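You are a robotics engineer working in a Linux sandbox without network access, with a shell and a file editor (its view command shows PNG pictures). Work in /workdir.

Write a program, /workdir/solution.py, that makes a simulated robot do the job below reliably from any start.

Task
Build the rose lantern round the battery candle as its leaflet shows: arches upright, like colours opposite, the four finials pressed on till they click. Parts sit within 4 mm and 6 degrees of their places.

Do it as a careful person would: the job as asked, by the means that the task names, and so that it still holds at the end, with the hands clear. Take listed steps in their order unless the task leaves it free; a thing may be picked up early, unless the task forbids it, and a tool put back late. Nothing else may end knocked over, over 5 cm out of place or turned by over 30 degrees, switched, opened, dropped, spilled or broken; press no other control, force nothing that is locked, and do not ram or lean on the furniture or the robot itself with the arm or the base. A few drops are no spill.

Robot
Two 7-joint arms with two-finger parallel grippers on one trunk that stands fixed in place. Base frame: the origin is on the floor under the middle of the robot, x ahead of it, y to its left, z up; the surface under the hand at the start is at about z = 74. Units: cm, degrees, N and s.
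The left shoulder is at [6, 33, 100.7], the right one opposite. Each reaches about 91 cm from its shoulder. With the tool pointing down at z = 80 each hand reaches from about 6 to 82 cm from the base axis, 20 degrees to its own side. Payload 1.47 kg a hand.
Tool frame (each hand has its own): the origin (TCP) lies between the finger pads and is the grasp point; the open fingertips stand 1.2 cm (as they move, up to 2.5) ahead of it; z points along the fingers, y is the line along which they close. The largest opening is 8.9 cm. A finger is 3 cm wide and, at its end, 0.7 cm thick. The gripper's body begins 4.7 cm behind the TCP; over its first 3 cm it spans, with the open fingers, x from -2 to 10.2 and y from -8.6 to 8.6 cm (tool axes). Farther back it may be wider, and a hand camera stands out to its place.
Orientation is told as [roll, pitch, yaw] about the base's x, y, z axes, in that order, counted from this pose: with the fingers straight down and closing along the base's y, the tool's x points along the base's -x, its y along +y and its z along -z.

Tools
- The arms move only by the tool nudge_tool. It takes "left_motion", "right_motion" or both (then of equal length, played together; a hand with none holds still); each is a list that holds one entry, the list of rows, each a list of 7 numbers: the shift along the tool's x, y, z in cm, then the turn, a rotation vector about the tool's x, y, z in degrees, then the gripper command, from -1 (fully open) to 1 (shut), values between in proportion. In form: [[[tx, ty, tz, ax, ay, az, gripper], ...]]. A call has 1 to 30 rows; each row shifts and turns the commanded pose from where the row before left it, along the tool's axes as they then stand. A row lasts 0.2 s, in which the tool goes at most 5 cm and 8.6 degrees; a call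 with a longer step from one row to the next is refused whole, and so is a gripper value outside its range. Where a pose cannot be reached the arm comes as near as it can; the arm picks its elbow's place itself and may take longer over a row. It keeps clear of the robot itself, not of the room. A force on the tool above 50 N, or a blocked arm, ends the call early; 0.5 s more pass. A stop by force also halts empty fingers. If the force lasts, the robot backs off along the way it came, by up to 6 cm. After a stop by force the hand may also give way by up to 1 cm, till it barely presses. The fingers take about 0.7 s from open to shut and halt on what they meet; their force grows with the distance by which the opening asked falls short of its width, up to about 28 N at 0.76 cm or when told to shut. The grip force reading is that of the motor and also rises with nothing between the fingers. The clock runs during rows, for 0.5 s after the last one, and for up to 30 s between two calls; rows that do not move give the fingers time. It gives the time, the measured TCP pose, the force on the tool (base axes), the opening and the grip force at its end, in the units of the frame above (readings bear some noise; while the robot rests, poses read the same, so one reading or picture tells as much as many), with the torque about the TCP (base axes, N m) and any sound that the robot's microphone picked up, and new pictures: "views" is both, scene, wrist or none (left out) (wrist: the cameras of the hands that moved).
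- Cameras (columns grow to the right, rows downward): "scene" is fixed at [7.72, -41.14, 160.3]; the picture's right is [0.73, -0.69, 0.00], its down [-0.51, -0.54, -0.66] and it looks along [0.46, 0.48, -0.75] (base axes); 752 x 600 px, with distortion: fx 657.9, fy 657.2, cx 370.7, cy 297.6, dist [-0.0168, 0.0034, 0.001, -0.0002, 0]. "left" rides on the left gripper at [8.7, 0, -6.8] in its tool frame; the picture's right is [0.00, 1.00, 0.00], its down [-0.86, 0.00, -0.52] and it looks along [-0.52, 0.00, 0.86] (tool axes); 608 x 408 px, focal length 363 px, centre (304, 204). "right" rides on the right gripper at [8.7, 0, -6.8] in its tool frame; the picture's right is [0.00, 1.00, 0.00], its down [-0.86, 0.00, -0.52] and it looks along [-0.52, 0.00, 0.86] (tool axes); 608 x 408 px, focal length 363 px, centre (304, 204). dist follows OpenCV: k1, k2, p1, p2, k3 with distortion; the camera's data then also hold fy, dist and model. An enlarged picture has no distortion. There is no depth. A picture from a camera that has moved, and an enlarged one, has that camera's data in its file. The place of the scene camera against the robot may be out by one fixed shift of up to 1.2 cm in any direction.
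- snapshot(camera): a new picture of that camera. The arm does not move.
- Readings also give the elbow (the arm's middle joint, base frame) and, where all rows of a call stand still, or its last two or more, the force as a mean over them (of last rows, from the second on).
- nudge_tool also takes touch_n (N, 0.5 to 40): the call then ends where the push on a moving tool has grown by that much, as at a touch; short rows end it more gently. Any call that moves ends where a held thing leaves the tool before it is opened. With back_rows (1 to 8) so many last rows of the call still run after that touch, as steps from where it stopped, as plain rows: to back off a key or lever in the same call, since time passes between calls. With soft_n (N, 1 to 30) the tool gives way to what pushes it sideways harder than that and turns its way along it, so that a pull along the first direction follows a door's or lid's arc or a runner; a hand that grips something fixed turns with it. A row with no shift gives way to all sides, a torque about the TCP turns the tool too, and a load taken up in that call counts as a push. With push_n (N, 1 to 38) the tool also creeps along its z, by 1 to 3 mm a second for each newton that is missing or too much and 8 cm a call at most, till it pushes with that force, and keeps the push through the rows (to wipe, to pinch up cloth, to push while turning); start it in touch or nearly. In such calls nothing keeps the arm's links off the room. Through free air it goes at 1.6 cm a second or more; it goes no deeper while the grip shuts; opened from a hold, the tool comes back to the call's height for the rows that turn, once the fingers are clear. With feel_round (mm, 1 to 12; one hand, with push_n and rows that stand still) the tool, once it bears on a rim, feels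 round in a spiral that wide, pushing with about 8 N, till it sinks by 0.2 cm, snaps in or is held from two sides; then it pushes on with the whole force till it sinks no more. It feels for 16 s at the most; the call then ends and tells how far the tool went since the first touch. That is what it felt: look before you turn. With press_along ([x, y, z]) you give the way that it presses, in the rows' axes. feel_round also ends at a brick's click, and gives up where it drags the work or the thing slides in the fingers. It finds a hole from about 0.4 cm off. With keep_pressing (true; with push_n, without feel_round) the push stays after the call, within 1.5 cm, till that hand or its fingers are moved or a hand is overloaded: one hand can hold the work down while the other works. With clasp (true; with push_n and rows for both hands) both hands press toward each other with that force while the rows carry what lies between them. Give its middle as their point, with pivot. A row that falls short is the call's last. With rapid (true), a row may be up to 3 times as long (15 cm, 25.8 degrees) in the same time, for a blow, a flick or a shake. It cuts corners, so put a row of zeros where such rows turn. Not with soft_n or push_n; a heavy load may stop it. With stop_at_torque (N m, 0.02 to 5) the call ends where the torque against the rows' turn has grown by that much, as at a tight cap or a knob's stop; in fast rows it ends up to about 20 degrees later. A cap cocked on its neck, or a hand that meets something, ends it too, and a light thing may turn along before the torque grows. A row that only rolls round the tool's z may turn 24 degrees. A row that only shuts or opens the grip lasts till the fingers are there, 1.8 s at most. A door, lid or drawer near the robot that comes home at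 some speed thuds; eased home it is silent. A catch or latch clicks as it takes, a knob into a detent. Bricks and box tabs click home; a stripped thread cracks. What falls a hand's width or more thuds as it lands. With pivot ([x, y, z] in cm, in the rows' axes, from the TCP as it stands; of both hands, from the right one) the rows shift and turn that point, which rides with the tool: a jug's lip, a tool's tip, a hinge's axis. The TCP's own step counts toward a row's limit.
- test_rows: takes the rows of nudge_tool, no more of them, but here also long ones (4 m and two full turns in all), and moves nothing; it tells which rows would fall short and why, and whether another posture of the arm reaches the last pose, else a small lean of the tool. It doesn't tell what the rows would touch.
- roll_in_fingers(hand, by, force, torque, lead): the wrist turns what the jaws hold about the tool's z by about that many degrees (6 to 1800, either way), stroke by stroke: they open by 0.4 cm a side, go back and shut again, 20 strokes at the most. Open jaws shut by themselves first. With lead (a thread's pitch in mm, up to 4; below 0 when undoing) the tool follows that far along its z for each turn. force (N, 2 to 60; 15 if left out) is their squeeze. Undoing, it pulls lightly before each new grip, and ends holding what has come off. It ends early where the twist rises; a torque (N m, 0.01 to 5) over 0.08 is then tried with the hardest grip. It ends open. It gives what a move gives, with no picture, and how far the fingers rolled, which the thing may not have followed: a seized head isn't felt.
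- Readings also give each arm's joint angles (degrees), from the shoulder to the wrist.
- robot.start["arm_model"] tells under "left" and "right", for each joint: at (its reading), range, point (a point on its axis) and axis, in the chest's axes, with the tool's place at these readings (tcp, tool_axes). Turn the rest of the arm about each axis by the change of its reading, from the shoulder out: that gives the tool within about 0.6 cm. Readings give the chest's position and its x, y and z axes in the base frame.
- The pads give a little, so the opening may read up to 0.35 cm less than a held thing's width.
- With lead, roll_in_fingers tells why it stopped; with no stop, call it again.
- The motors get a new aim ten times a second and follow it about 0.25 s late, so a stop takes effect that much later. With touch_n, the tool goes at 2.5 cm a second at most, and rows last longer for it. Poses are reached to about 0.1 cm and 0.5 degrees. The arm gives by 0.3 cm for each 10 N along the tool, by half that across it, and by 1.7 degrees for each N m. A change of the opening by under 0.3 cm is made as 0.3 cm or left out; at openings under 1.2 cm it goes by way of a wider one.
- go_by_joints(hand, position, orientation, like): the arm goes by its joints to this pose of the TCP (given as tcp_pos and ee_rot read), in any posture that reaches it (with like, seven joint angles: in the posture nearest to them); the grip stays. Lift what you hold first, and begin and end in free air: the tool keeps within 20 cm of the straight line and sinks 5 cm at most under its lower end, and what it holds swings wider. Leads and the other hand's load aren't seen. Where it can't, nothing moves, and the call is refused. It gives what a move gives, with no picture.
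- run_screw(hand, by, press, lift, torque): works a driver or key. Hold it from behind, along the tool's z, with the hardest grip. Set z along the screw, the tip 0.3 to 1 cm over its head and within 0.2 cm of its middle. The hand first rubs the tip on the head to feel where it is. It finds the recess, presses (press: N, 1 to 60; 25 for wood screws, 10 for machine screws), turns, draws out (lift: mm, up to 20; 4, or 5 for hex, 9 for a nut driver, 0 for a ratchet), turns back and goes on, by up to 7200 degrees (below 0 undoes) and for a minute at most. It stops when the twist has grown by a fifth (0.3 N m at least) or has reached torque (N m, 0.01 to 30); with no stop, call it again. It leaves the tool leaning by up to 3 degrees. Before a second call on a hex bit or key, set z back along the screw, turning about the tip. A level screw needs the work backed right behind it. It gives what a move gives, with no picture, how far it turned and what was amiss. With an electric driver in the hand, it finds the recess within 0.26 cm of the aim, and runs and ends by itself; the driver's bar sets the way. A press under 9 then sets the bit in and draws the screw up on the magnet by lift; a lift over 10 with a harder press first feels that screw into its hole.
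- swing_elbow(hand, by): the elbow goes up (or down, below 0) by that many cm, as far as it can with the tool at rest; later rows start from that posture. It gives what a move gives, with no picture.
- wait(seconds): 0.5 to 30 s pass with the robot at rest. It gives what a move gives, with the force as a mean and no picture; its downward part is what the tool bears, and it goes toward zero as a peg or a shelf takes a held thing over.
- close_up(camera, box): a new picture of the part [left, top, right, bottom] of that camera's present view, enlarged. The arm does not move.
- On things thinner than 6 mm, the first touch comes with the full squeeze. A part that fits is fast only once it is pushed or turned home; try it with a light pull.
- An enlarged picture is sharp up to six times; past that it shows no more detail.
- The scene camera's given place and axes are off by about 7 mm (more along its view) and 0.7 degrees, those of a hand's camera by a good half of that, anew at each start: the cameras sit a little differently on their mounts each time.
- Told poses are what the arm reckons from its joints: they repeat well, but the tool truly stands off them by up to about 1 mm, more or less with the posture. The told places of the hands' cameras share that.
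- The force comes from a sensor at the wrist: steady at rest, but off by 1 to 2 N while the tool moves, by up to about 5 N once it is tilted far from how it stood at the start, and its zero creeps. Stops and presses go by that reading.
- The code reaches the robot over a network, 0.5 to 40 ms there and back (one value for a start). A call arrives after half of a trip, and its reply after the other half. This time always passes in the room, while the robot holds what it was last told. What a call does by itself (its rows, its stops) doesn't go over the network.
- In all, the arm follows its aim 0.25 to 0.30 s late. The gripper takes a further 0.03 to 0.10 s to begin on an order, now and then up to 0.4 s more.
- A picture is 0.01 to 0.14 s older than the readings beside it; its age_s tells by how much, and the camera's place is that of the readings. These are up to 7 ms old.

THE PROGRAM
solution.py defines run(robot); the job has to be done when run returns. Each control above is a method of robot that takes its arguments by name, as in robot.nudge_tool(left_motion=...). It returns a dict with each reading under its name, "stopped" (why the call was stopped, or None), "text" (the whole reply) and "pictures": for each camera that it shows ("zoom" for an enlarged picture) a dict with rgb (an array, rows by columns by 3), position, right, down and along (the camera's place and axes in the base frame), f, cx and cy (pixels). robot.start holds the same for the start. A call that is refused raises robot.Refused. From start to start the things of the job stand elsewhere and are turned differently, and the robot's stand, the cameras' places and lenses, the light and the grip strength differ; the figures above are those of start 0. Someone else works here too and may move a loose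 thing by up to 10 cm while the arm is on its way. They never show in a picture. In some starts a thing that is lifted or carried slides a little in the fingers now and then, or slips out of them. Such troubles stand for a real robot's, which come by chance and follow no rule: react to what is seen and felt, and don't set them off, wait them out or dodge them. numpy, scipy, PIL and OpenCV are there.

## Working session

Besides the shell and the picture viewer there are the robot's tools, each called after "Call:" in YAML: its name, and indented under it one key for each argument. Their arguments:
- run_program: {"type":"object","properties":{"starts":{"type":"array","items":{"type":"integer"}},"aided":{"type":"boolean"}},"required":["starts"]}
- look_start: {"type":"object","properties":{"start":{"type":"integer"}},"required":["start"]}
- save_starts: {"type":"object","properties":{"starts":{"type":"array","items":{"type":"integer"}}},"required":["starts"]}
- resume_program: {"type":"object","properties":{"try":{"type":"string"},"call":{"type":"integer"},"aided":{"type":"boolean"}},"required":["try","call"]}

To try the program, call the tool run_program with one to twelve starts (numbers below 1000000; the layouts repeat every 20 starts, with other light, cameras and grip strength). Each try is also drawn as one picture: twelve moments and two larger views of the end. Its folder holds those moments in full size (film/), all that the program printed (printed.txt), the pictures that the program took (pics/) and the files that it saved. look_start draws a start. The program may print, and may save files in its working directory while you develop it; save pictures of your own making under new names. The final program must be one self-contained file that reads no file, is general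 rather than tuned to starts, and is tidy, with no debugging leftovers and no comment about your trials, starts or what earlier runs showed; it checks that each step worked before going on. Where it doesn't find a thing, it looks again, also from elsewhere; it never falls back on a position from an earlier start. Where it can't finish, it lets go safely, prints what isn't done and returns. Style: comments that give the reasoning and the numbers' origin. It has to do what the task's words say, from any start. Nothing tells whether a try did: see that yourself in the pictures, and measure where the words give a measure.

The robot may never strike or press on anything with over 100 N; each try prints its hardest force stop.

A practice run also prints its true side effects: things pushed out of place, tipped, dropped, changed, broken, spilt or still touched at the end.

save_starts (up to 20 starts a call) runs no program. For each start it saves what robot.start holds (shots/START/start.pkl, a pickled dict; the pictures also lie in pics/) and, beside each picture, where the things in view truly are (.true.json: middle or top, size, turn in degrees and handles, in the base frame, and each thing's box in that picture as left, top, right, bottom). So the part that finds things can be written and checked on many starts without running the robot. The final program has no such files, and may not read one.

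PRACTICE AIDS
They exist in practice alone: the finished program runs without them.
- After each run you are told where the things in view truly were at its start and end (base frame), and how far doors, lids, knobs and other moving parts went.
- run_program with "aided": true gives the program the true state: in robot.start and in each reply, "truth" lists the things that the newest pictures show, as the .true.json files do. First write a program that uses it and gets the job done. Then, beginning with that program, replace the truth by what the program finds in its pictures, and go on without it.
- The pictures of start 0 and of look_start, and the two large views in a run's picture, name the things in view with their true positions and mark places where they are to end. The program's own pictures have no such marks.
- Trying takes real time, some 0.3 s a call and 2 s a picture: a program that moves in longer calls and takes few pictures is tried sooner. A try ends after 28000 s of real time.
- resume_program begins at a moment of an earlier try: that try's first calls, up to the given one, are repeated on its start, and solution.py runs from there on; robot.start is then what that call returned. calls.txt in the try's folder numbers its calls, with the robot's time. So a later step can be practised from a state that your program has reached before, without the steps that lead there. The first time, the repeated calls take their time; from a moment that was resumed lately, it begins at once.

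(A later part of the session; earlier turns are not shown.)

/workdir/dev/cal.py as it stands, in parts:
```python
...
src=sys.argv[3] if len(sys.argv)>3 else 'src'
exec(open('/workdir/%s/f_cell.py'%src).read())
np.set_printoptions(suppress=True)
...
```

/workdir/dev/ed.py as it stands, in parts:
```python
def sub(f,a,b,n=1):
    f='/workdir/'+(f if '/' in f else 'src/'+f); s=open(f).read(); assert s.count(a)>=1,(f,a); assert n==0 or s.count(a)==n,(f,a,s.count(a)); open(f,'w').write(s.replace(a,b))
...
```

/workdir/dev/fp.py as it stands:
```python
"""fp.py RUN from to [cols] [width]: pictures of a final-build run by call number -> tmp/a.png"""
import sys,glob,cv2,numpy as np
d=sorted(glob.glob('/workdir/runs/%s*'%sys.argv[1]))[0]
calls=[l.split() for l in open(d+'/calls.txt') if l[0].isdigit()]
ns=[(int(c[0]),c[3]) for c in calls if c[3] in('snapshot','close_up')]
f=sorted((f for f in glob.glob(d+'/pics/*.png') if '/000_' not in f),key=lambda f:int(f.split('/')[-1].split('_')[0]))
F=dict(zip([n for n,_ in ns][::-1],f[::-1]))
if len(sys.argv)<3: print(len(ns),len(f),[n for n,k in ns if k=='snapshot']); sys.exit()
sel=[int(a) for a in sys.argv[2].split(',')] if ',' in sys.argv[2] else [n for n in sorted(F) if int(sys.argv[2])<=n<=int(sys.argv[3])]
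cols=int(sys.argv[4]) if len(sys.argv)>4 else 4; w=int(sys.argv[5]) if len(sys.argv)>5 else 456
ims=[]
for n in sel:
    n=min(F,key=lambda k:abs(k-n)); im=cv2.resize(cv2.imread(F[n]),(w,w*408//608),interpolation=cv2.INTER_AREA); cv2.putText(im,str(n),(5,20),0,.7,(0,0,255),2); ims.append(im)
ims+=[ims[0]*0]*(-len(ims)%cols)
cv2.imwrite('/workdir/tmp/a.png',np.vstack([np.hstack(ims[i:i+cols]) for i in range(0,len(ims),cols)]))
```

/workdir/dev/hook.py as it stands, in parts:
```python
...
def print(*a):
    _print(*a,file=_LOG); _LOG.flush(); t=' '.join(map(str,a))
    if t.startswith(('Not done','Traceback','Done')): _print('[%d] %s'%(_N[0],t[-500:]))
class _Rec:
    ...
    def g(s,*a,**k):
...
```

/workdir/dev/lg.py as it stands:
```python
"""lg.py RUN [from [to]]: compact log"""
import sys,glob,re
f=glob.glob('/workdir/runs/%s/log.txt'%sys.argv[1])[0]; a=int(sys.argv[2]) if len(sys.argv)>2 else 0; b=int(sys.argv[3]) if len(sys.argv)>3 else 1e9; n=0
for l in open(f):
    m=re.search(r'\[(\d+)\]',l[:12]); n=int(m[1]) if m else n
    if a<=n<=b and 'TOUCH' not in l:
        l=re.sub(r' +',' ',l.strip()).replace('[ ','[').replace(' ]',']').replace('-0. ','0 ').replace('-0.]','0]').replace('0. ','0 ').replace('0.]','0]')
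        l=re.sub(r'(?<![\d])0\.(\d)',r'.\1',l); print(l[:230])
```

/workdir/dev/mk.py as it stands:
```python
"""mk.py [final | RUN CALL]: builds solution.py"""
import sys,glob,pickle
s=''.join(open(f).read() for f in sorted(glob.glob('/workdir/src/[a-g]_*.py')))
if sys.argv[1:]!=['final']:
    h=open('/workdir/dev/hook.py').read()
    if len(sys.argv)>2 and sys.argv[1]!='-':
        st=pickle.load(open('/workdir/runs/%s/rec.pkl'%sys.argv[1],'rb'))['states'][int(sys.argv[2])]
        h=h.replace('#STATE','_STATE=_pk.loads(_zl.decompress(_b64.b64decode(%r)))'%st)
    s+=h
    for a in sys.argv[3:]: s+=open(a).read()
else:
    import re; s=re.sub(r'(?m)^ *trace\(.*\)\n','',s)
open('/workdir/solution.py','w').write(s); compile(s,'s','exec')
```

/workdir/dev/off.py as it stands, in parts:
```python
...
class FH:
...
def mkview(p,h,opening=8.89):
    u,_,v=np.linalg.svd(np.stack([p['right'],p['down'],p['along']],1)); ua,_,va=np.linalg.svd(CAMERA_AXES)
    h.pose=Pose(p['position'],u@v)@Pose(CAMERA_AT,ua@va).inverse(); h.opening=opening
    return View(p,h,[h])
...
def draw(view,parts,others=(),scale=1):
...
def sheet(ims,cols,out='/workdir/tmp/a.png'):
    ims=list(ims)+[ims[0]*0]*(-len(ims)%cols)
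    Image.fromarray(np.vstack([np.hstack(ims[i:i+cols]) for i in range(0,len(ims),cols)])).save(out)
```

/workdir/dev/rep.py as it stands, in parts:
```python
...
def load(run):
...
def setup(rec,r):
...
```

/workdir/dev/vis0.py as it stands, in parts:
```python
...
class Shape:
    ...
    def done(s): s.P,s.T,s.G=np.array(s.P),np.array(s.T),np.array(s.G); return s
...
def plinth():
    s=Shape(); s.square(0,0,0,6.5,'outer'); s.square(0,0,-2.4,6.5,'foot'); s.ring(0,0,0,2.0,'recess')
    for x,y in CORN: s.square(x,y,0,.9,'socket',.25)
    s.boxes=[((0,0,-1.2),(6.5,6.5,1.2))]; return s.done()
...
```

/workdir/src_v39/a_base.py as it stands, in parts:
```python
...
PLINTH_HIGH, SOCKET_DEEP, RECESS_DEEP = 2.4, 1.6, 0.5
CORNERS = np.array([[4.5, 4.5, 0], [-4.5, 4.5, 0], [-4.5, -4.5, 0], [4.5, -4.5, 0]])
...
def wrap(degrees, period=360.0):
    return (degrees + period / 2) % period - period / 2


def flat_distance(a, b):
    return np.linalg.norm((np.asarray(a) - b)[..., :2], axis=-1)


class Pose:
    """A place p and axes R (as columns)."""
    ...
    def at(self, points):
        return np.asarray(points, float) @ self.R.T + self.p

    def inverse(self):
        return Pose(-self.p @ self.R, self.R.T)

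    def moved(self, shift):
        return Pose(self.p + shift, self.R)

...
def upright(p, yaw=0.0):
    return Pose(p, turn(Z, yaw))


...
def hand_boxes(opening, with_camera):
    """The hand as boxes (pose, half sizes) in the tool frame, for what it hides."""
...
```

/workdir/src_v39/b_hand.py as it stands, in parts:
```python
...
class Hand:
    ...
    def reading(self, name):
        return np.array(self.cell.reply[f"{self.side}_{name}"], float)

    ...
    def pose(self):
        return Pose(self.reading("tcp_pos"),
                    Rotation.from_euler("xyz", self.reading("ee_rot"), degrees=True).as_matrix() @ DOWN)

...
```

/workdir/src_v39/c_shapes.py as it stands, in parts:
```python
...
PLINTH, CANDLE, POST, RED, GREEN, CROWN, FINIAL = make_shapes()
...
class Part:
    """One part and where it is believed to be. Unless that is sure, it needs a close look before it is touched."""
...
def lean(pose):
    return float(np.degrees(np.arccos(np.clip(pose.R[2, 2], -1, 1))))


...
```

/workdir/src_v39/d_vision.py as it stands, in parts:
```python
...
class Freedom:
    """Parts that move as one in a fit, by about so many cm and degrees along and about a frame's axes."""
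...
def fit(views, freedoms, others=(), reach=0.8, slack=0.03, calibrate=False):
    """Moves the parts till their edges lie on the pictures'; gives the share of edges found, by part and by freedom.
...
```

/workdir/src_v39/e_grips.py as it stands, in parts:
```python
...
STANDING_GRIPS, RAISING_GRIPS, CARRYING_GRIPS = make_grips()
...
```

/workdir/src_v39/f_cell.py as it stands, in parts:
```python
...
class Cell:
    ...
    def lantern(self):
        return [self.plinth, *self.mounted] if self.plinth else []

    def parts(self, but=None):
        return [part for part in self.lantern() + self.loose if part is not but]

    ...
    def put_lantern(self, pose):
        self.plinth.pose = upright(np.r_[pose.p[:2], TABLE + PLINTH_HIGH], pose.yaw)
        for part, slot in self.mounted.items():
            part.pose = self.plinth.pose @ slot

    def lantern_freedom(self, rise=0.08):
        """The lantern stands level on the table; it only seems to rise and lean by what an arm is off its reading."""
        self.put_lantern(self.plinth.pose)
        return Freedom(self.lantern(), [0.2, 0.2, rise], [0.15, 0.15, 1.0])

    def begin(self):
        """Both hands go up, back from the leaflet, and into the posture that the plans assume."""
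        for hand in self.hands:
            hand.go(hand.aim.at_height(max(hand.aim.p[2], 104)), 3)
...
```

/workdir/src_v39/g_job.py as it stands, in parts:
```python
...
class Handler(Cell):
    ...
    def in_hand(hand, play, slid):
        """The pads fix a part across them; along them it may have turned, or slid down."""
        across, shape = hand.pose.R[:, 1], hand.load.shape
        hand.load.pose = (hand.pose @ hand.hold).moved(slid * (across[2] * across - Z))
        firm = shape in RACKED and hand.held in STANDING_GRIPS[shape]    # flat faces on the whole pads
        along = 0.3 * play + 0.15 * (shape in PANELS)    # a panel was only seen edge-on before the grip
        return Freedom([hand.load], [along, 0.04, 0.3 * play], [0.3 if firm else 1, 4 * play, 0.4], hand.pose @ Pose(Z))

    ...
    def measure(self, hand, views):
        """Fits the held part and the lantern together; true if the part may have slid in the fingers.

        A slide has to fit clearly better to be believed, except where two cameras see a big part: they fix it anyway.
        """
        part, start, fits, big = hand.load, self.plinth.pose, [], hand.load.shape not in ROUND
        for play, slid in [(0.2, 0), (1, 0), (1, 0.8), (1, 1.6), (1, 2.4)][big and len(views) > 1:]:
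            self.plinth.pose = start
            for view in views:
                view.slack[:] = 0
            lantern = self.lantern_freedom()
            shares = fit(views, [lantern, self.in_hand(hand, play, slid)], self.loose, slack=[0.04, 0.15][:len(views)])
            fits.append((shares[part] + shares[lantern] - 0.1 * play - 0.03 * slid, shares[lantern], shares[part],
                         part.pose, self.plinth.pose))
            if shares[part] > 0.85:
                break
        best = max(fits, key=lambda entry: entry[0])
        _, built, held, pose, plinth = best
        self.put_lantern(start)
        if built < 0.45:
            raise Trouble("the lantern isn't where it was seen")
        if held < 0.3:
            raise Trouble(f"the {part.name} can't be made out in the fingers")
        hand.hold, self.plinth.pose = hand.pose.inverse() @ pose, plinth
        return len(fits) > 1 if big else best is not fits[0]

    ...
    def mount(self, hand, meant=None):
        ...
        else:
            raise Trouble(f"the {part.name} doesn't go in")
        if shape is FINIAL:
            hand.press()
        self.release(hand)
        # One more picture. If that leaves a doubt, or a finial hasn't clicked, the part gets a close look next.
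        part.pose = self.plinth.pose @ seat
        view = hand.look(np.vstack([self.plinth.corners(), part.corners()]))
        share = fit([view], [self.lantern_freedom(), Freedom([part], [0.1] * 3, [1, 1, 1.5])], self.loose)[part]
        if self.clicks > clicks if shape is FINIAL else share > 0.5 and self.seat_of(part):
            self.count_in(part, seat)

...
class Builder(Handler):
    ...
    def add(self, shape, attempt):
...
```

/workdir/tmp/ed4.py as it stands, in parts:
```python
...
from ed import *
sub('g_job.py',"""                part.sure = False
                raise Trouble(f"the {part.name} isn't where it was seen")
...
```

```bash
cd /workdir; python dev/lg.py 040_start203 108 180 | cut -c1-170; grep -h "Looking again\|Trying another\|PUSH\|DRAG\|PRESSTOP" runs/040*/log.txt; python dev/fp.py 039_start210 370 520 6 316
```

```text
[108] at [.04 .01 1.45] rot [-.2 .1 .1] F [0 -.1 -.6] w 1.6
[110] at [.03 -.03 .05] rot [.4 -.1 .1] F [.1 -.1 .7] w 1.6
[113] fit plinth 93/42/77 [.06 .07 -.02] [-.1 0 .3] | post 96 [.01 -.07 -.03] [0 .3 .2]
mounted post [-.08 .02 -.01] lean .3
== [113] t=218.3 add post
pick left post(60.2,12.2,81.2|-3) tool yaw -183 tilt 0 S0
[117] fit post 96 [.08 -.03 0] [-.1 0 -.5]
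[118] at [0 .01 -.08] rot [-.1 .2 .3] F [.2 .3 0] w 3.19
[119] at [0 .01 -.09] rot [-.1 .2 -.2] F [0 .2 -.2] w 1.6
[123] fit plinth 89/94/91/0 [-.02 -.08 .02] [0 0 .2] | post 92 [-.02 -.04 -.02] [-.1 .4 -.1]
[125] fit plinth 91/94/93/0 [.02 0 .02] [.1 0 0] | post 95 [-.01 -.01 0] [-.1 0 0]
[127] at [-.01 .01 1.41] rot [0 .2 0] F [0 .3 .2] w 1.6
[129] at [.02 -.02 .02] rot [0 -.4 -.1] F [.3 .1 .7] w 1.6
[132] fit plinth 92/87/93/42 [.04 -.02 .05] [-.1 0 -.1] | post 95 [.02 -.05 -.01] [0 .1 .1]
mounted post [.04 0 -.04] lean .1
== [132] t=258.8 add post
pick left post(70.1,11.5,81.3|-4) tool yaw -184 tilt 0 S0
[135] fit post 88 [-.02 .05 -.01] [-.1 -.1 .6]
[136] at [.01 -.02 -.04] rot [.1 .2 -.1] F [0 .3 .4] w 3.19
[137] at [.01 -.02 -.06] rot [.1 .1 -.1] F [.1 0 .1] w 1.6
[139] nudge_tool stopped in row 7 (left hand): the held thing left the tool; the commanded pose is now the measured one {'heard': 'thud'}
[139] trouble in travel: the post slipped out of the fingers
Looking again: the post slipped out of the fingers.
[159] stray post post?(63.5,13.7,82.6|86) 77+73 77+67 66+65 78+72
[159] found plinth(57.6,-3.1,75.2|73) red(66.1,21.8,79.4|85) red(56.1,22.5,79.5|85) green(71.1,21.4,79.5|85) green(61.1,22.2,79.5|85) crown(67.0,-21.8,75.6|0) finial?(70.
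== [159] t=302.7 add post
[168] stray post post?(63.5,13.7,82.5|-94) 88+78 89+73 0+0 88+73
[168] examined post(63.5,13.7,82.5|-94)
pick left post(63.5,13.7,82.5|-94) tool yaw -184 tilt 0 S0
[173] fit post 95 [.05 .01 0] [-.1 0 -.1]
[174] at [.04 -.04 -.1] rot [0 .2 .3] F [.4 -.3 .2] w 3.15
[175] at [.02 -.03 -.09] rot [-.3 -.2 .3] F [.5 -.2 0] w 1.6
Looking again: the post slipped out of the fingers.
Looking again: the red panel slipped out of the fingers.
Looking again: the green panel slipped out of the fingers.
Looking again: the crown slipped out of the fingers.
   [548] PUSH finial?(64.5,-35.2,75.2|L90 h-19) [0. 3. 0.]
```

View /workdir/tmp/a.png

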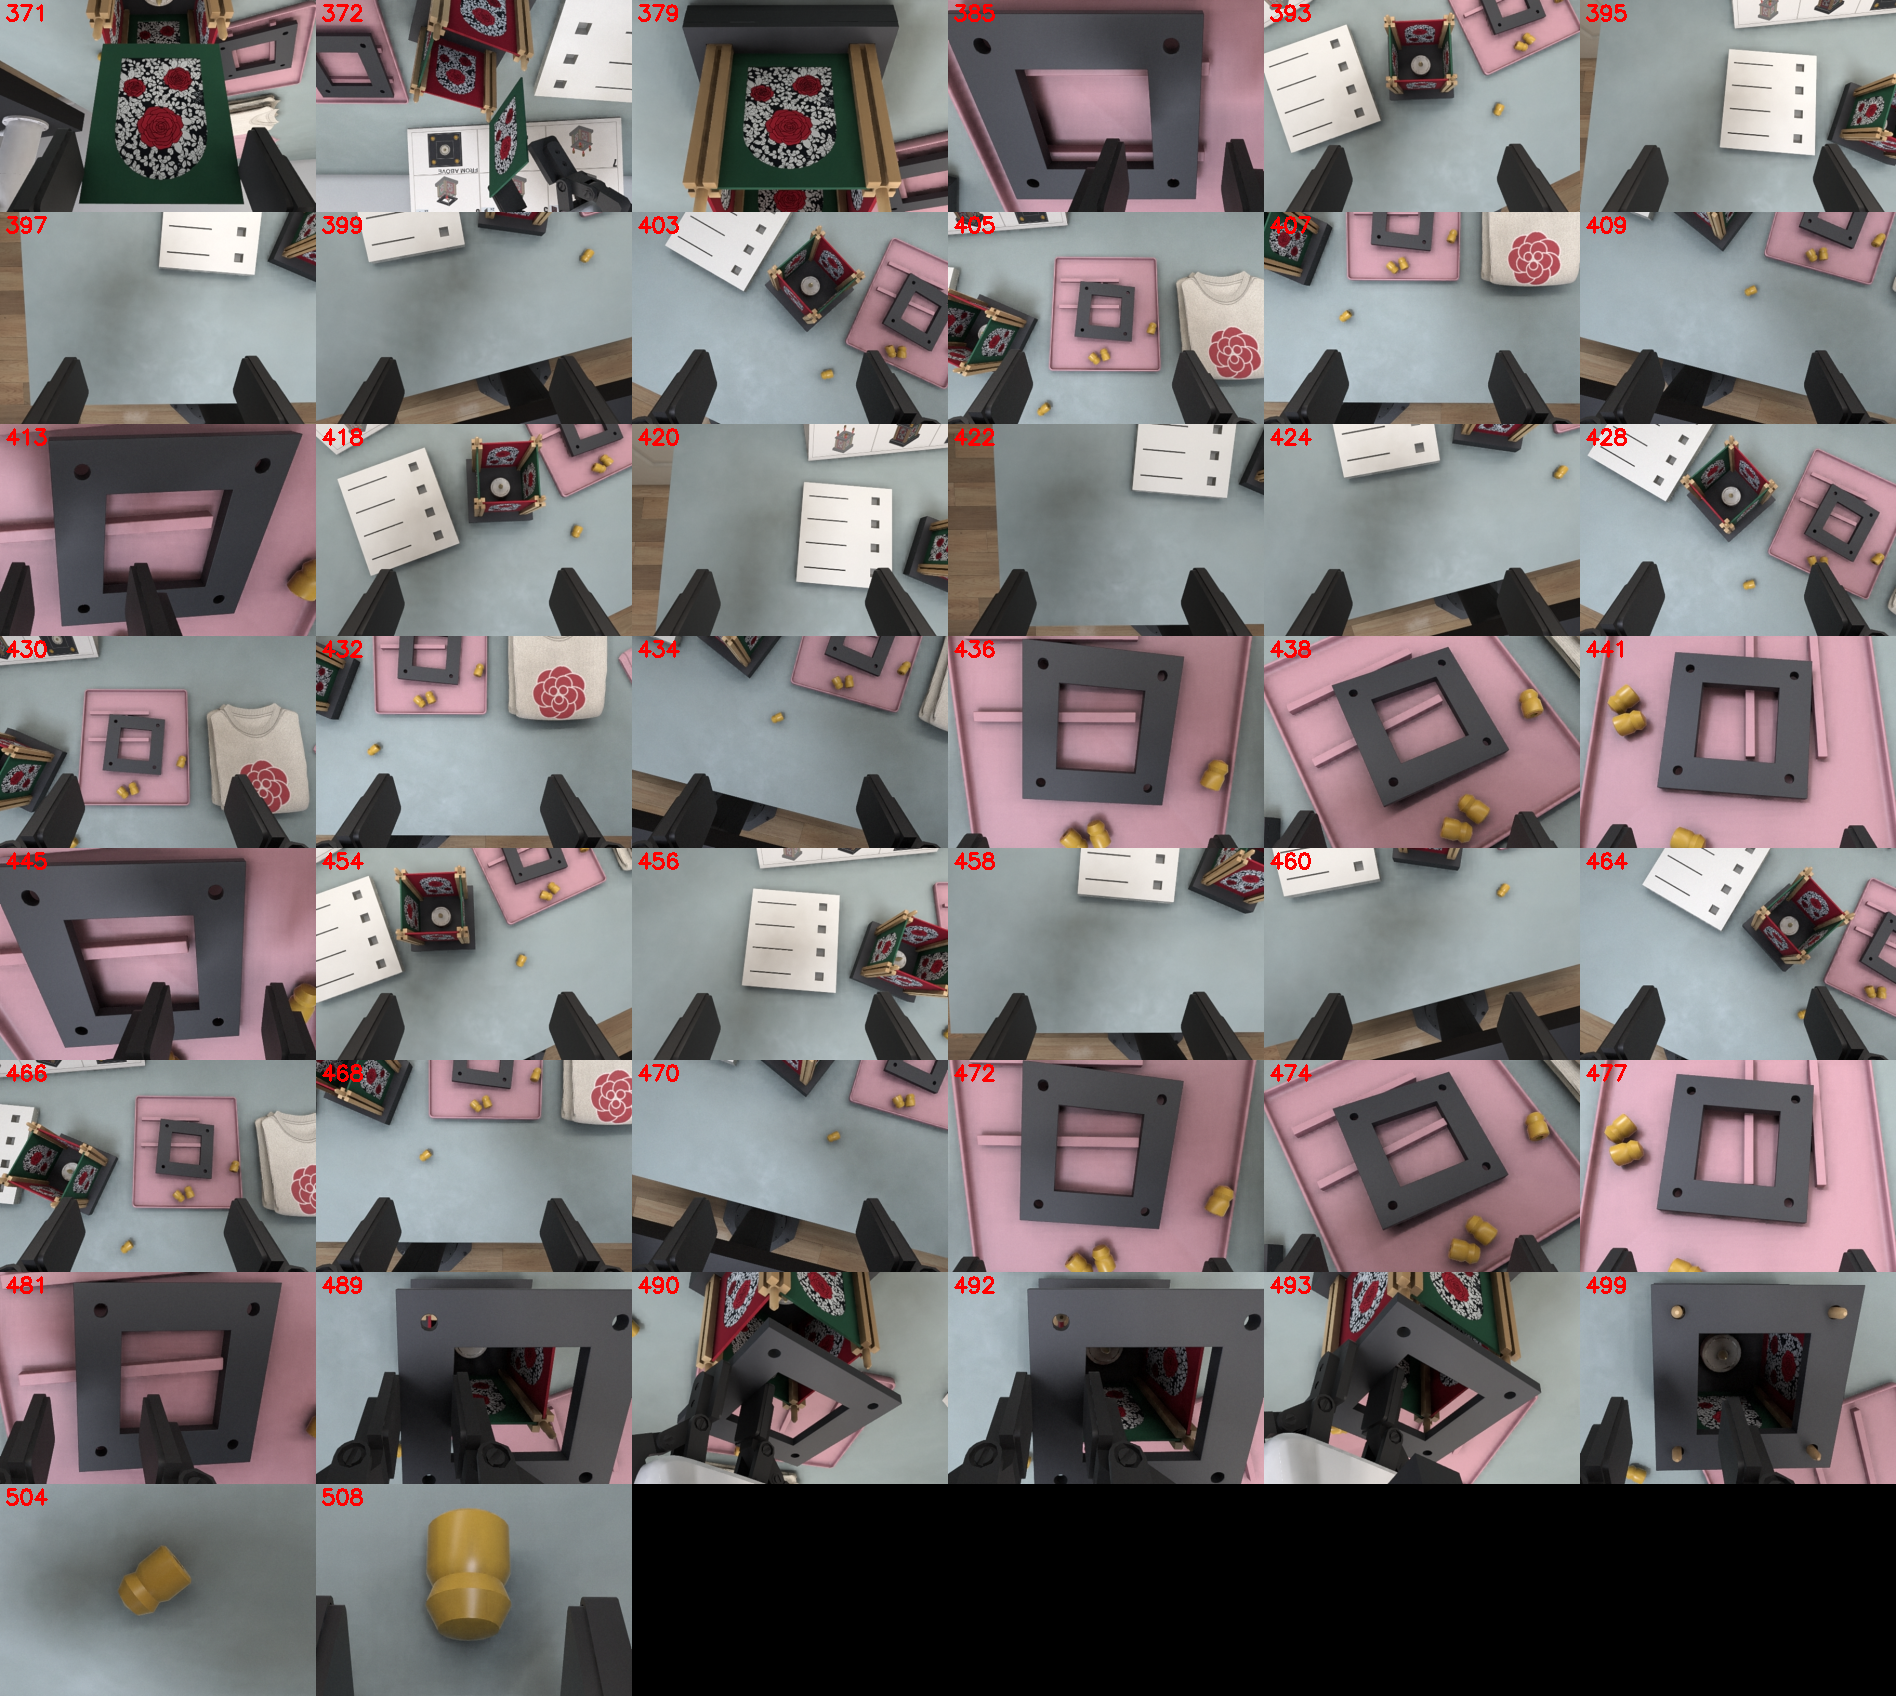

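```bash
cd /workdir; grep " mount " runs/040_start203/log.txt; cat src/e_grips.py | sed -n 1,75p; cat > dev/p203.py <<'E'
from rep import *
exec(open('/workdir/src/e_grips.py').read())
np.set_printoptions(suppress=True,precision=2)
rec=load('040_start203'); r=[r for r in rec['fits'] if r['n']==132][0]
M={v['side']:(v['mount'],v['balance']) for q in rec['fits'] if not q['kw'].get('calibrate') for v in q['views']}
d='/workdir/runs/039_start203'
calls=[l.split() for l in open(d+'/calls.txt') if l[0].isdigit()]
ns=[int(c[0]) for c in calls if c[3] in('snapshot','close_up')]
f=sorted((f for f in glob.glob(d+'/pics/*.png') if '/000_' not in f),key=lambda f:int(f.split('/')[-1].split('_')[0])); F=dict(zip(ns,f))
H={s:FH(s) for s in M}
for s in H: H[s].mount,H[s].balance=M[s]
ims=[]
for a,b in ((126,127),(135,136),(168,169)):
  for play,slid in ((1,0),(1,0.8),(2,0)):
    va=mkview(pic(F[a]),H['left'],1.6); vb=mkview(pic(F[b]),H['right'])
    for v in (va,vb): v.hands=[(h.pose@box,half) for h in H.values() for box,half in hand_boxes(h.opening,h is not v.hand)]
    P=upright(np.array([57.55,-3.4,76.4]),73); pl=Part(PLINTH,P)
    posts=[Part(POST,P@Pose(c-SOCKET_DEEP*Z)) for c in CORNERS if P.at(c)[1]>-2]
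    lan=Freedom([pl,Part(CANDLE,P@Pose(-RECESS_DEEP*Z)),*posts],[.2,.2,.08],[.15,.15,1])
    tool=H['left'].pose; g=STANDING_GRIPS[POST][0]; part=Part(POST,(tool@g.pose.inverse()).moved(-slid*Z))
    fr=Freedom([part],[.3*play,.04,.3*play],[.3,4*play,.4],tool@Pose(Z))
    sh=fit([va,vb],[lan,fr],[],slack=[.04,.15])
    seat=min((pl.pose@Pose(c-SOCKET_DEEP*Z) for c in CORNERS),key=lambda s:flat_distance(s.p,part.pose.p))
    print(a,play,slid,'%.2f %.2f'%(sh[lan],sh[part]),fr.moved[:3],np.degrees(fr.moved[3:]),'foot-seat',part.pose.p-seat.p,'lean %.1f'%lean(part.pose),'slack',vb.slack[:3])
    if (play,slid)==(1,0): ims+=[draw(v,[part,pl],posts) for v in (va,vb)]
sheet([cv2.resize(i,(608,408)) for i in ims[:2]+ims[4:]],2)
E
cd dev; python p203.py
```

```text
   mount left [0.13 0.   0.41] [ 0.55 -0.1   0.09] [57.55 -3.26 76.4 ]
   mount right [-0.06  0.15  0.05] [-0.12  0.5   0.11] [57.62 -3.48 76.4 ]


# ---------------------------------------------------------------- grips

def wary_balls(opening):
    """Only the fingers may come really close to things."""
    balls = hand_balls(opening)
    balls[:, 3] += 0.6 * (balls[:, 2] < -3.5)
    return balls


SHUT_HAND = wary_balls(0)


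class Grip:
    """A way to hold a part: the tool's pose in its frame, the width held, the air at each finger, and the cost."""

    def __init__(self, pose, width, spare, cost):
        self.pose, self.width, self.cost = pose, width, cost
        self.opening = width + 2 * spare
        self.balls = wary_balls(self.opening)
        # Fingers on a panel's edges would meet the pins, so the panel slides the last of the way down its grooves.
        self.by_edges = width == PANEL_WIDE
        self.short = 4.6 * self.by_edges


def high_grip(at, tilt, width, cost):
    """The middle of the pads, 0.8 cm ahead of the TCP, on a point. Tilting buys reach and costs view."""
    R = tool_axes(0, tilt)
    return Grip(Pose(at - 0.8 * R[:, 2], R), width, 0.8, cost + (tilt / 32) ** 2)


def low_grip(at, tilt, width, yaw=0, frame=Pose(0 * Z), spare=0.8, cost=None):
    """The pads' lowest edge or corner on a point. A pad is 3.2 cm wide, its corners are rounded by 0.45."""
    R = tool_axes(yaw, tilt)
    corner = np.array([-1.15 if tilt >= 0 else 1.15, 0, finger_tip(width + 2 * spare) - 0.45])
    aside = turn(Z, yaw) @ X * -corner[0] * max(1 - abs(tilt) / 42, 0)    # a pad that lies flat is centred
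    cost = (tilt / 32) ** 2 if cost is None else cost
    return Grip(frame @ Pose(at + 0.45 * Z + aside - R @ corner, R), width, spare, cost)


def make_grips():
    """Grips for standing parts, for raising lying ones, and for carrying those to where they can be raised."""
    standing = {
        # Above the recess's rim or, next to the tray's wall, above that.
        CANDLE: [low_grip(z * Z, tilt, CANDLE_WIDE, cost=z + (tilt / 32) ** 2)
                 for tilt in (0, 20, 35) for z in (0.7, 1.1)],
        # A deep grip leaves the part more room to slide in; a shallow one keeps the hand off its neighbours.
        POST: [high_grip((POST_SHOULDER - deep) * Z, tilt, POST_WIDE, 2.5 - deep)
               for tilt in (0, 15, 27, 36) for deep in (2.5, 1.5)],
        # A tilted hand holds a panel toward its camera's side, to stay off the post behind it.
        RED: [high_grip(np.array([-tilt / 45, 0, PANEL_HIGH - deep]), tilt, PANEL_THICK, 2 - deep)
              for tilt in (0, 18, 30, 40) for deep in (2, 0.7)],
        CROWN: [low_grip(np.array([0, s * (6 - CROWN_BAR / 2), 0.05]), tilt, CROWN_BAR)
                for tilt in (0, 15, 30) for s in (-1, 1)],
        FINIAL: [low_grip(0.55 * Z, tilt, FINIAL_WIDE) for tilt in (0, 16, 30, 42)]}

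    def on_side(shape, along, up, tilt, yaw=0, spare=0.8, cost=None, across=0):
        """Measured from the ground under the lying part's middle."""
        width = PANEL_WIDE if shape in PANELS else FINIAL_LONG if yaw % 180 else shape.grip
        ground = lying(shape, Pose(0 * Z)).inverse()
        return low_grip(np.array([along, across, up]), tilt, width, yaw, ground, spare, cost)

    # The hand leans over the part's top end and swings by a right angle: the flatter it starts, the steeper it ends.
    swings = ((60, 0, 0), (45, 0, 0.5), (30, 0, 2), (-35, 180, 2))
    raising = {CANDLE: [on_side(CANDLE, 0, 0.3, 60, cost=0)],
               POST: [on_side(POST, along, 0.3, tilt, yaw, cost=cost + abs(along - 3.2) / 3)
                      for tilt, yaw, cost in swings for along in (3.2, 1)],
               RED: [on_side(RED, 3.6, 0, tilt, yaw, 0.44, cost) for tilt, yaw, cost in swings],
               CROWN: [],
               FINIAL: [on_side(FINIAL, 0.25, 0.15, 60, cost=0)]}
    carrying = {CANDLE: [on_side(CANDLE, -0.9, 0.5, tilt, yaw) for tilt in (0, 25, 42) for yaw in (0, 180)],
                POST: [on_side(POST, along, 0.3, tilt, yaw, cost=(tilt / 32) ** 2 + abs(along) / 3)
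                       for along in (-0.5, -4.5, 3.5) for tilt in (0, 25, 45) for yaw in (0, 180)],
                RED: [on_side(RED, along, 0, tilt, yaw, 0.44)
126 1 0 0.81 0.92 [ 0.05  0.   -0.18] [ 0.05 -0.26  0.04] foot-seat [-0.06 -0.05  2.54] lean 0.2 slack [0.01 0.15 0.01]
126 1 0.8 0.81 0.65 [ 0.05  0.   -0.01] [ 0.04 -0.36  0.01] foot-seat [-0.07 -0.05  1.56] lean 0.3 slack [0.03 0.18 0.02]
126 2 0 0.80 0.92 [ 0.05  0.   -0.18] [ 0.04 -0.25  0.03] foot-seat [-0.05 -0.06  2.56] lean 0.2 slack [0.01 0.14 0.02]
135 1 0 0.82 0.92 [ 0.04 -0.   -0.24] [-0.08 -1.2   0.02] foot-seat [0.03 0.04 2.54] lean 0.9 slack [0.04 0.1  0.11]
135 1 0.8 0.80 0.64 [ 0.06 -0.   -0.04] [-0.02 -1.32 -0.02] foot-seat [-0.1   0.13  1.53] lean 1.0 slack [ 0.03  0.16 -0.  ]
135 2 0 0.81 0.92 [ 0.03 -0.   -0.24] [-0.09 -1.33  0.02] foot-seat [-0.02  0.06  2.54] lean 1.0 slack [0.05 0.13 0.07]
168 1 0 0.86 0.93 [ 0.02 -0.01 -0.36] [-0.19 -1.22  0.13] foot-seat [ 0.07 -0.03  2.64] lean 0.2 slack [0.06 0.1  0.08]
168 1 0.8 0.83 0.65 [ 0.04  0.   -0.04] [-0.03 -1.63  0.12] foot-seat [0.   0.   1.54] lean 0.6 slack [0.11 0.17 0.02]
168 2 0 0.86 0.93 [ 0.02 -0.01 -0.37] [-0.2  -1.23  0.12] foot-seat [ 0.07 -0.03  2.65] lean 0.2 slack [0.06 0.1  0.09]
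```

View /workdir/tmp/a.png

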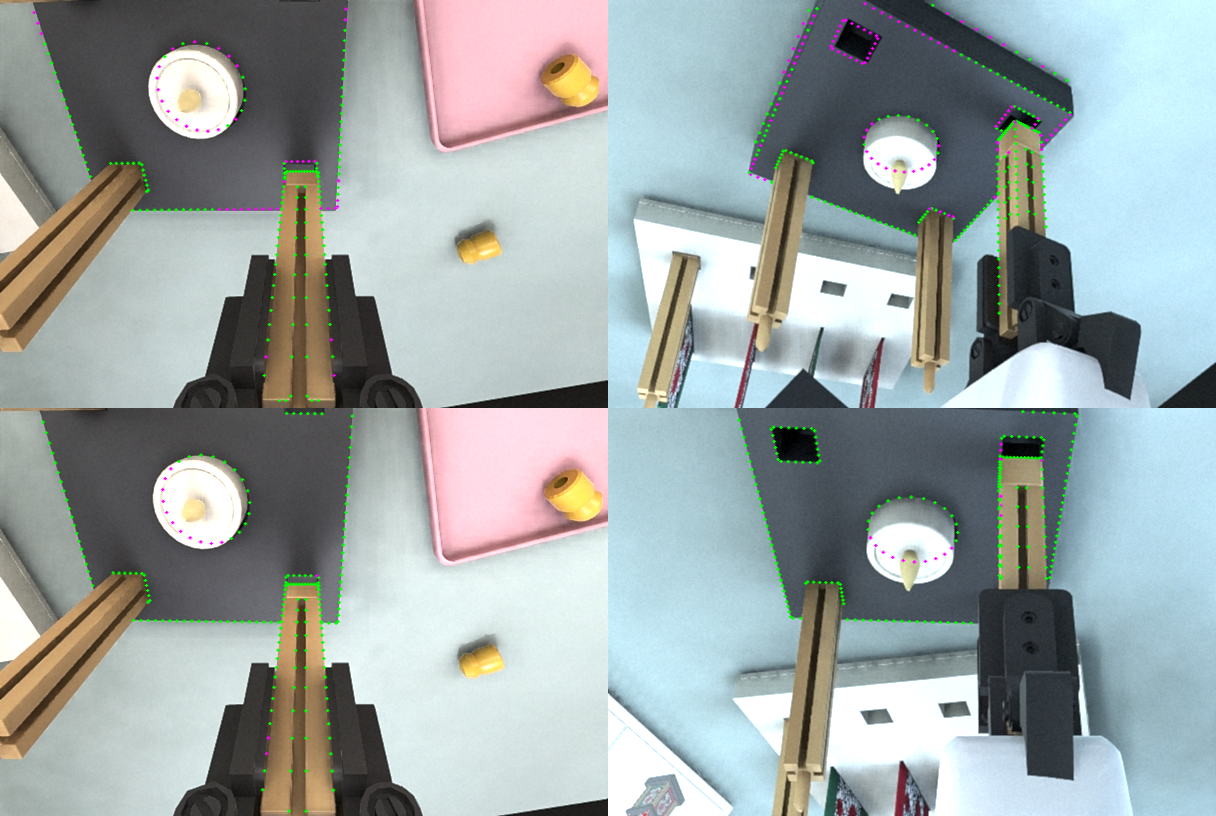

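```bash
cd /workdir/dev; python - <<'E'
s=open('p203.py').read()
s=s[:s.index('ims=[]')]+'''
for a,b in ((116,0),(118,0),(126,0),(126,127),(135,136),(158,0),(160,0),(168,169)):
  for mode in ('all','plinth'):
   for yaw in (73,):
    V=[mkview(pic(F[a]),H['left'],1.6)]+([mkview(pic(F[b]),H['right'])] if b else [])
    for v in V: v.hands=[(h.pose@box,half) for h in list(H.values())[:] if b or h is v.hand for box,half in hand_boxes(h.opening,h is not v.hand)]
    P=upright(np.array([57.55,-3.4,76.4]),yaw); pl=Part(PLINTH,P)
    rest=[Part(CANDLE,P@Pose(-RECESS_DEEP*Z))]+[Part(POST,P@Pose(c-SOCKET_DEEP*Z)) for c in CORNERS if P.at(c)[1]>-2]
    lan=Freedom([pl]+rest*(mode=='all'),[.2,.2,.08],[.15,.15,1])
    tool=H['left'].pose; g=STANDING_GRIPS[POST][0]; part=Part(POST,(tool@g.pose.inverse())); play=1 if b else .2
    fr=Freedom([part],[.3*play,.04,.3*play],[.3,4*play,.4],tool@Pose(Z))
    sh=fit(V,[lan,fr],rest,slack=[.04,.15][:len(V)])
    seat=min((pl.pose@Pose(c-SOCKET_DEEP*Z) for c in CORNERS),key=lambda s:flat_distance(s.p,part.pose.p))
    print(a,b,mode,'/'.join('%d'%(100*sh[p]) for p in lan.parts),'%d'%(100*sh[part]),'plinth',pl.pose.p,'%.1f'%pl.pose.yaw,'foot-seat',part.pose.p-seat.p,'lean %.1f'%lean(part.pose),'yaw %.1f'%wrap(part.pose.yaw-pl.pose.yaw,90))
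'''
open('p203b.py','w').write(s)
E
python p203b.py
```

```text
116 0 all 69/91/92/0 95 plinth [57.64 -3.3  76.43] 73.9 foot-seat [-0.2   0.11  4.43] lean 0.8 yaw -0.9
116 0 plinth 91 95 plinth [57.54 -3.29 76.41] 73.1 foot-seat [-0.05  0.01  4.46] lean 0.8 yaw -0.1
118 0 all 93/39/95/42 93 plinth [57.56 -3.27 76.4 ] 73.2 foot-seat [ 0.13 -0.06  2.49] lean 0.6 yaw 0.3
118 0 plinth 92 93 plinth [57.56 -3.26 76.4 ] 73.1 foot-seat [ 0.14 -0.07  2.49] lean 0.6 yaw 0.3
126 0 all 94/35/94/20 94 plinth [57.56 -3.27 76.39] 73.2 foot-seat [ 0.04 -0.13  2.43] lean 0.3 yaw 0.4
126 0 plinth 94 94 plinth [57.55 -3.27 76.39] 73.2 foot-seat [ 0.05 -0.14  2.43] lean 0.3 yaw 0.4
126 127 all 60/94/92/90 92 plinth [57.64 -3.29 76.41] 74.0 foot-seat [-0.06 -0.05  2.54] lean 0.2 yaw -0.4
126 127 plinth 91 92 plinth [57.54 -3.28 76.39] 73.0 foot-seat [ 0.12 -0.16  2.59] lean 0.2 yaw 0.5
135 136 all 82/47/94/87 91 plinth [57.57 -3.28 76.41] 73.3 foot-seat [0.03 0.04 2.54] lean 0.9 yaw 0.3
135 136 plinth 91 91 plinth [57.55 -3.28 76.4 ] 73.0 foot-seat [0.1  0.   2.58] lean 0.9 yaw 0.6
158 0 all 72/94/92/91 93 plinth [57.65 -3.25 76.39] 74.0 foot-seat [-0.06  0.15  4.46] lean 0.7 yaw -1.0
158 0 plinth 94 93 plinth [57.59 -3.29 76.4 ] 73.1 foot-seat [0.05 0.1  4.45] lean 0.7 yaw -0.1
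160 0 all 75/94/93/0 91 plinth [57.65 -3.3  76.4 ] 73.9 foot-seat [-0.17  0.16  2.35] lean 0.6 yaw -0.8
160 0 plinth 92 91 plinth [57.57 -3.29 76.38] 73.2 foot-seat [-0.05  0.08  2.37] lean 0.6 yaw -0.1
168 169 all 95/52/92/87 92 plinth [57.54 -3.28 76.4 ] 73.2 foot-seat [ 0.07 -0.03  2.64] lean 0.2 yaw 0.8
168 169 plinth 96 92 plinth [57.54 -3.28 76.4 ] 73.1 foot-seat [ 0.1  -0.05  2.66] lean 0.3 yaw 0.9
```

```bash
cd /workdir; python - <<'E'
import sys; sys.path.insert(0,'dev')
from ed import *
sub('f_cell.py','''        """The lantern stands level on the table; it only seems to rise and lean by what an arm is off its reading."""
        self.put_lantern(self.plinth.pose)
        return Freedom(self.lantern(), [0.2, 0.2, rise], [0.15, 0.15, 1.0])
''','''        """The lantern stands level on the table; it only seems to rise and lean by what an arm is off its reading.

        The candle is left out: it has about 1 mm of play in its recess, more than a post has in its socket.
        """
        self.put_lantern(self.plinth.pose)
        return Freedom([part for part in self.lantern() if part.shape is not CANDLE], [0.2, 0.2, rise], [0.15, 0.15, 1])
''')
sub('g_job.py','''            shares = fit(views, [lantern, self.in_hand(hand, play, slid)], self.loose, slack=[0.04, 0.15][:len(views)])
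''','''            shares = fit(views, [lantern, self.in_hand(hand, play, slid)], self.parts(),
                         slack=[0.04, 0.15][:len(views)])
''')
sub('g_job.py','Freedom([part], [0.1] * 3, [1, 1, 1.5])], self.loose)[part]','Freedom([part], [0.1] * 3, [1, 1, 1.5])], self.parts())[part]')
E
awk 'length>120' src/[a-g]_*.py
cat > dev/nc.py <<'E'
from rep import *
import copy
np.set_printoptions(suppress=True,precision=2)
res={}
for run in sorted(glob.glob('/workdir/runs/%s*'%sys.argv[1])):
    run=run.split('/')[-1]; rec=load(run); done=set()
    for r in rec['fits']:
        if len(r['free'])<2 or r['n'] in done or 'slack' not in r['kw']: continue
        done.add(r['n']); name=r['free'][1]['parts'][0][0]
        if name=='candle' or (name=='finial' and r['n']%3): continue
        out=[]
        for mode in (0,1):
            q=copy.deepcopy(r)
            if mode:
                c=[p for p in q['free'][0]['parts'] if p[0]=='candle']; q['free'][0]['parts']=[p for p in q['free'][0]['parts'] if p[0]!='candle']; q['others']+=c
            V,fr,oth=setup(rec,q); sh=fit(V,fr,oth,**q['kw']); pl=fr[0].parts[0]; h=fr[1].parts[0]
            out.append((sh[pl],np.mean([sh[p] for p in fr[0].parts[1:] if p.shape is not CANDLE] or [0]),pl.pose.inverse().at(h.pose.p)))
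        res.setdefault(name.split()[-1],[]).append((out[0][0],out[1][0],out[0][1],out[1][1],flat_distance(out[0][2],out[1][2])))
for k,v in res.items():
    v=np.array(v); print(k,len(v),'plinth share with/without',v[:,:2].mean(0),np.percentile(v[:,:2],3,axis=0),'others',v[:,2:4].mean(0),'diff pct 50/90/99',np.percentile(v[:,4],[50,90,99]))
E
cd dev; (timeout 570 python nc.py 037 > ../tmp/c1.txt 2>&1 & timeout 570 python nc.py 038 > ../tmp/c2.txt 2>&1; wait); cat ../tmp/c1.txt ../tmp/c2.txt
```

```text
(no output)
```

```bash
cd /workdir/dev; (OMP_NUM_THREADS=1 OPENBLAS_NUM_THREADS=1 timeout 570 python nc.py 037_start10[0-5] > ../tmp/c1.txt 2>&1 & OMP_NUM_THREADS=1 OPENBLAS_NUM_THREADS=1 timeout 570 python nc.py 038_start11[0-8] > ../tmp/c2.txt 2>&1; wait); cat ../tmp/c1.txt ../tmp/c2.txt
```

```text
post 38 plinth share with/without [0.91 0.95] [0.71 0.92] others [0.43 0.43] diff pct 50/90/99 [0.02 0.1  0.13]
panel 32 plinth share with/without [0.87 0.86] [0.73 0.72] others [0.88 0.88] diff pct 50/90/99 [0.   0.01 0.01]
crown 8 plinth share with/without [0.79 0.79] [0.73 0.73] others [0.75 0.75] diff pct 50/90/99 [0. 0. 0.]
finial 14 plinth share with/without [0.68 0.68] [0.41 0.41] others [0.52 0.52] diff pct 50/90/99 [0.   0.01 0.02]
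post 35 plinth share with/without [0.9  0.95] [0.66 0.9 ] others [0.53 0.53] diff pct 50/90/99 [0.01 0.09 0.11]
panel 32 plinth share with/without [0.85 0.85] [0.66 0.68] others [0.9 0.9] diff pct 50/90/99 [0. 0. 0.]
crown 8 plinth share with/without [0.73 0.73] [0.56 0.56] others [0.72 0.72] diff pct 50/90/99 [0. 0. 0.]
finial 11 plinth share with/without [0.51 0.52] [0.05 0.05] others [0.46 0.46] diff pct 50/90/99 [0. 0. 0.]
```

```bash
cd /workdir; python dev/mk.py; cp -r src src_v41
```

```text
(no output)
```

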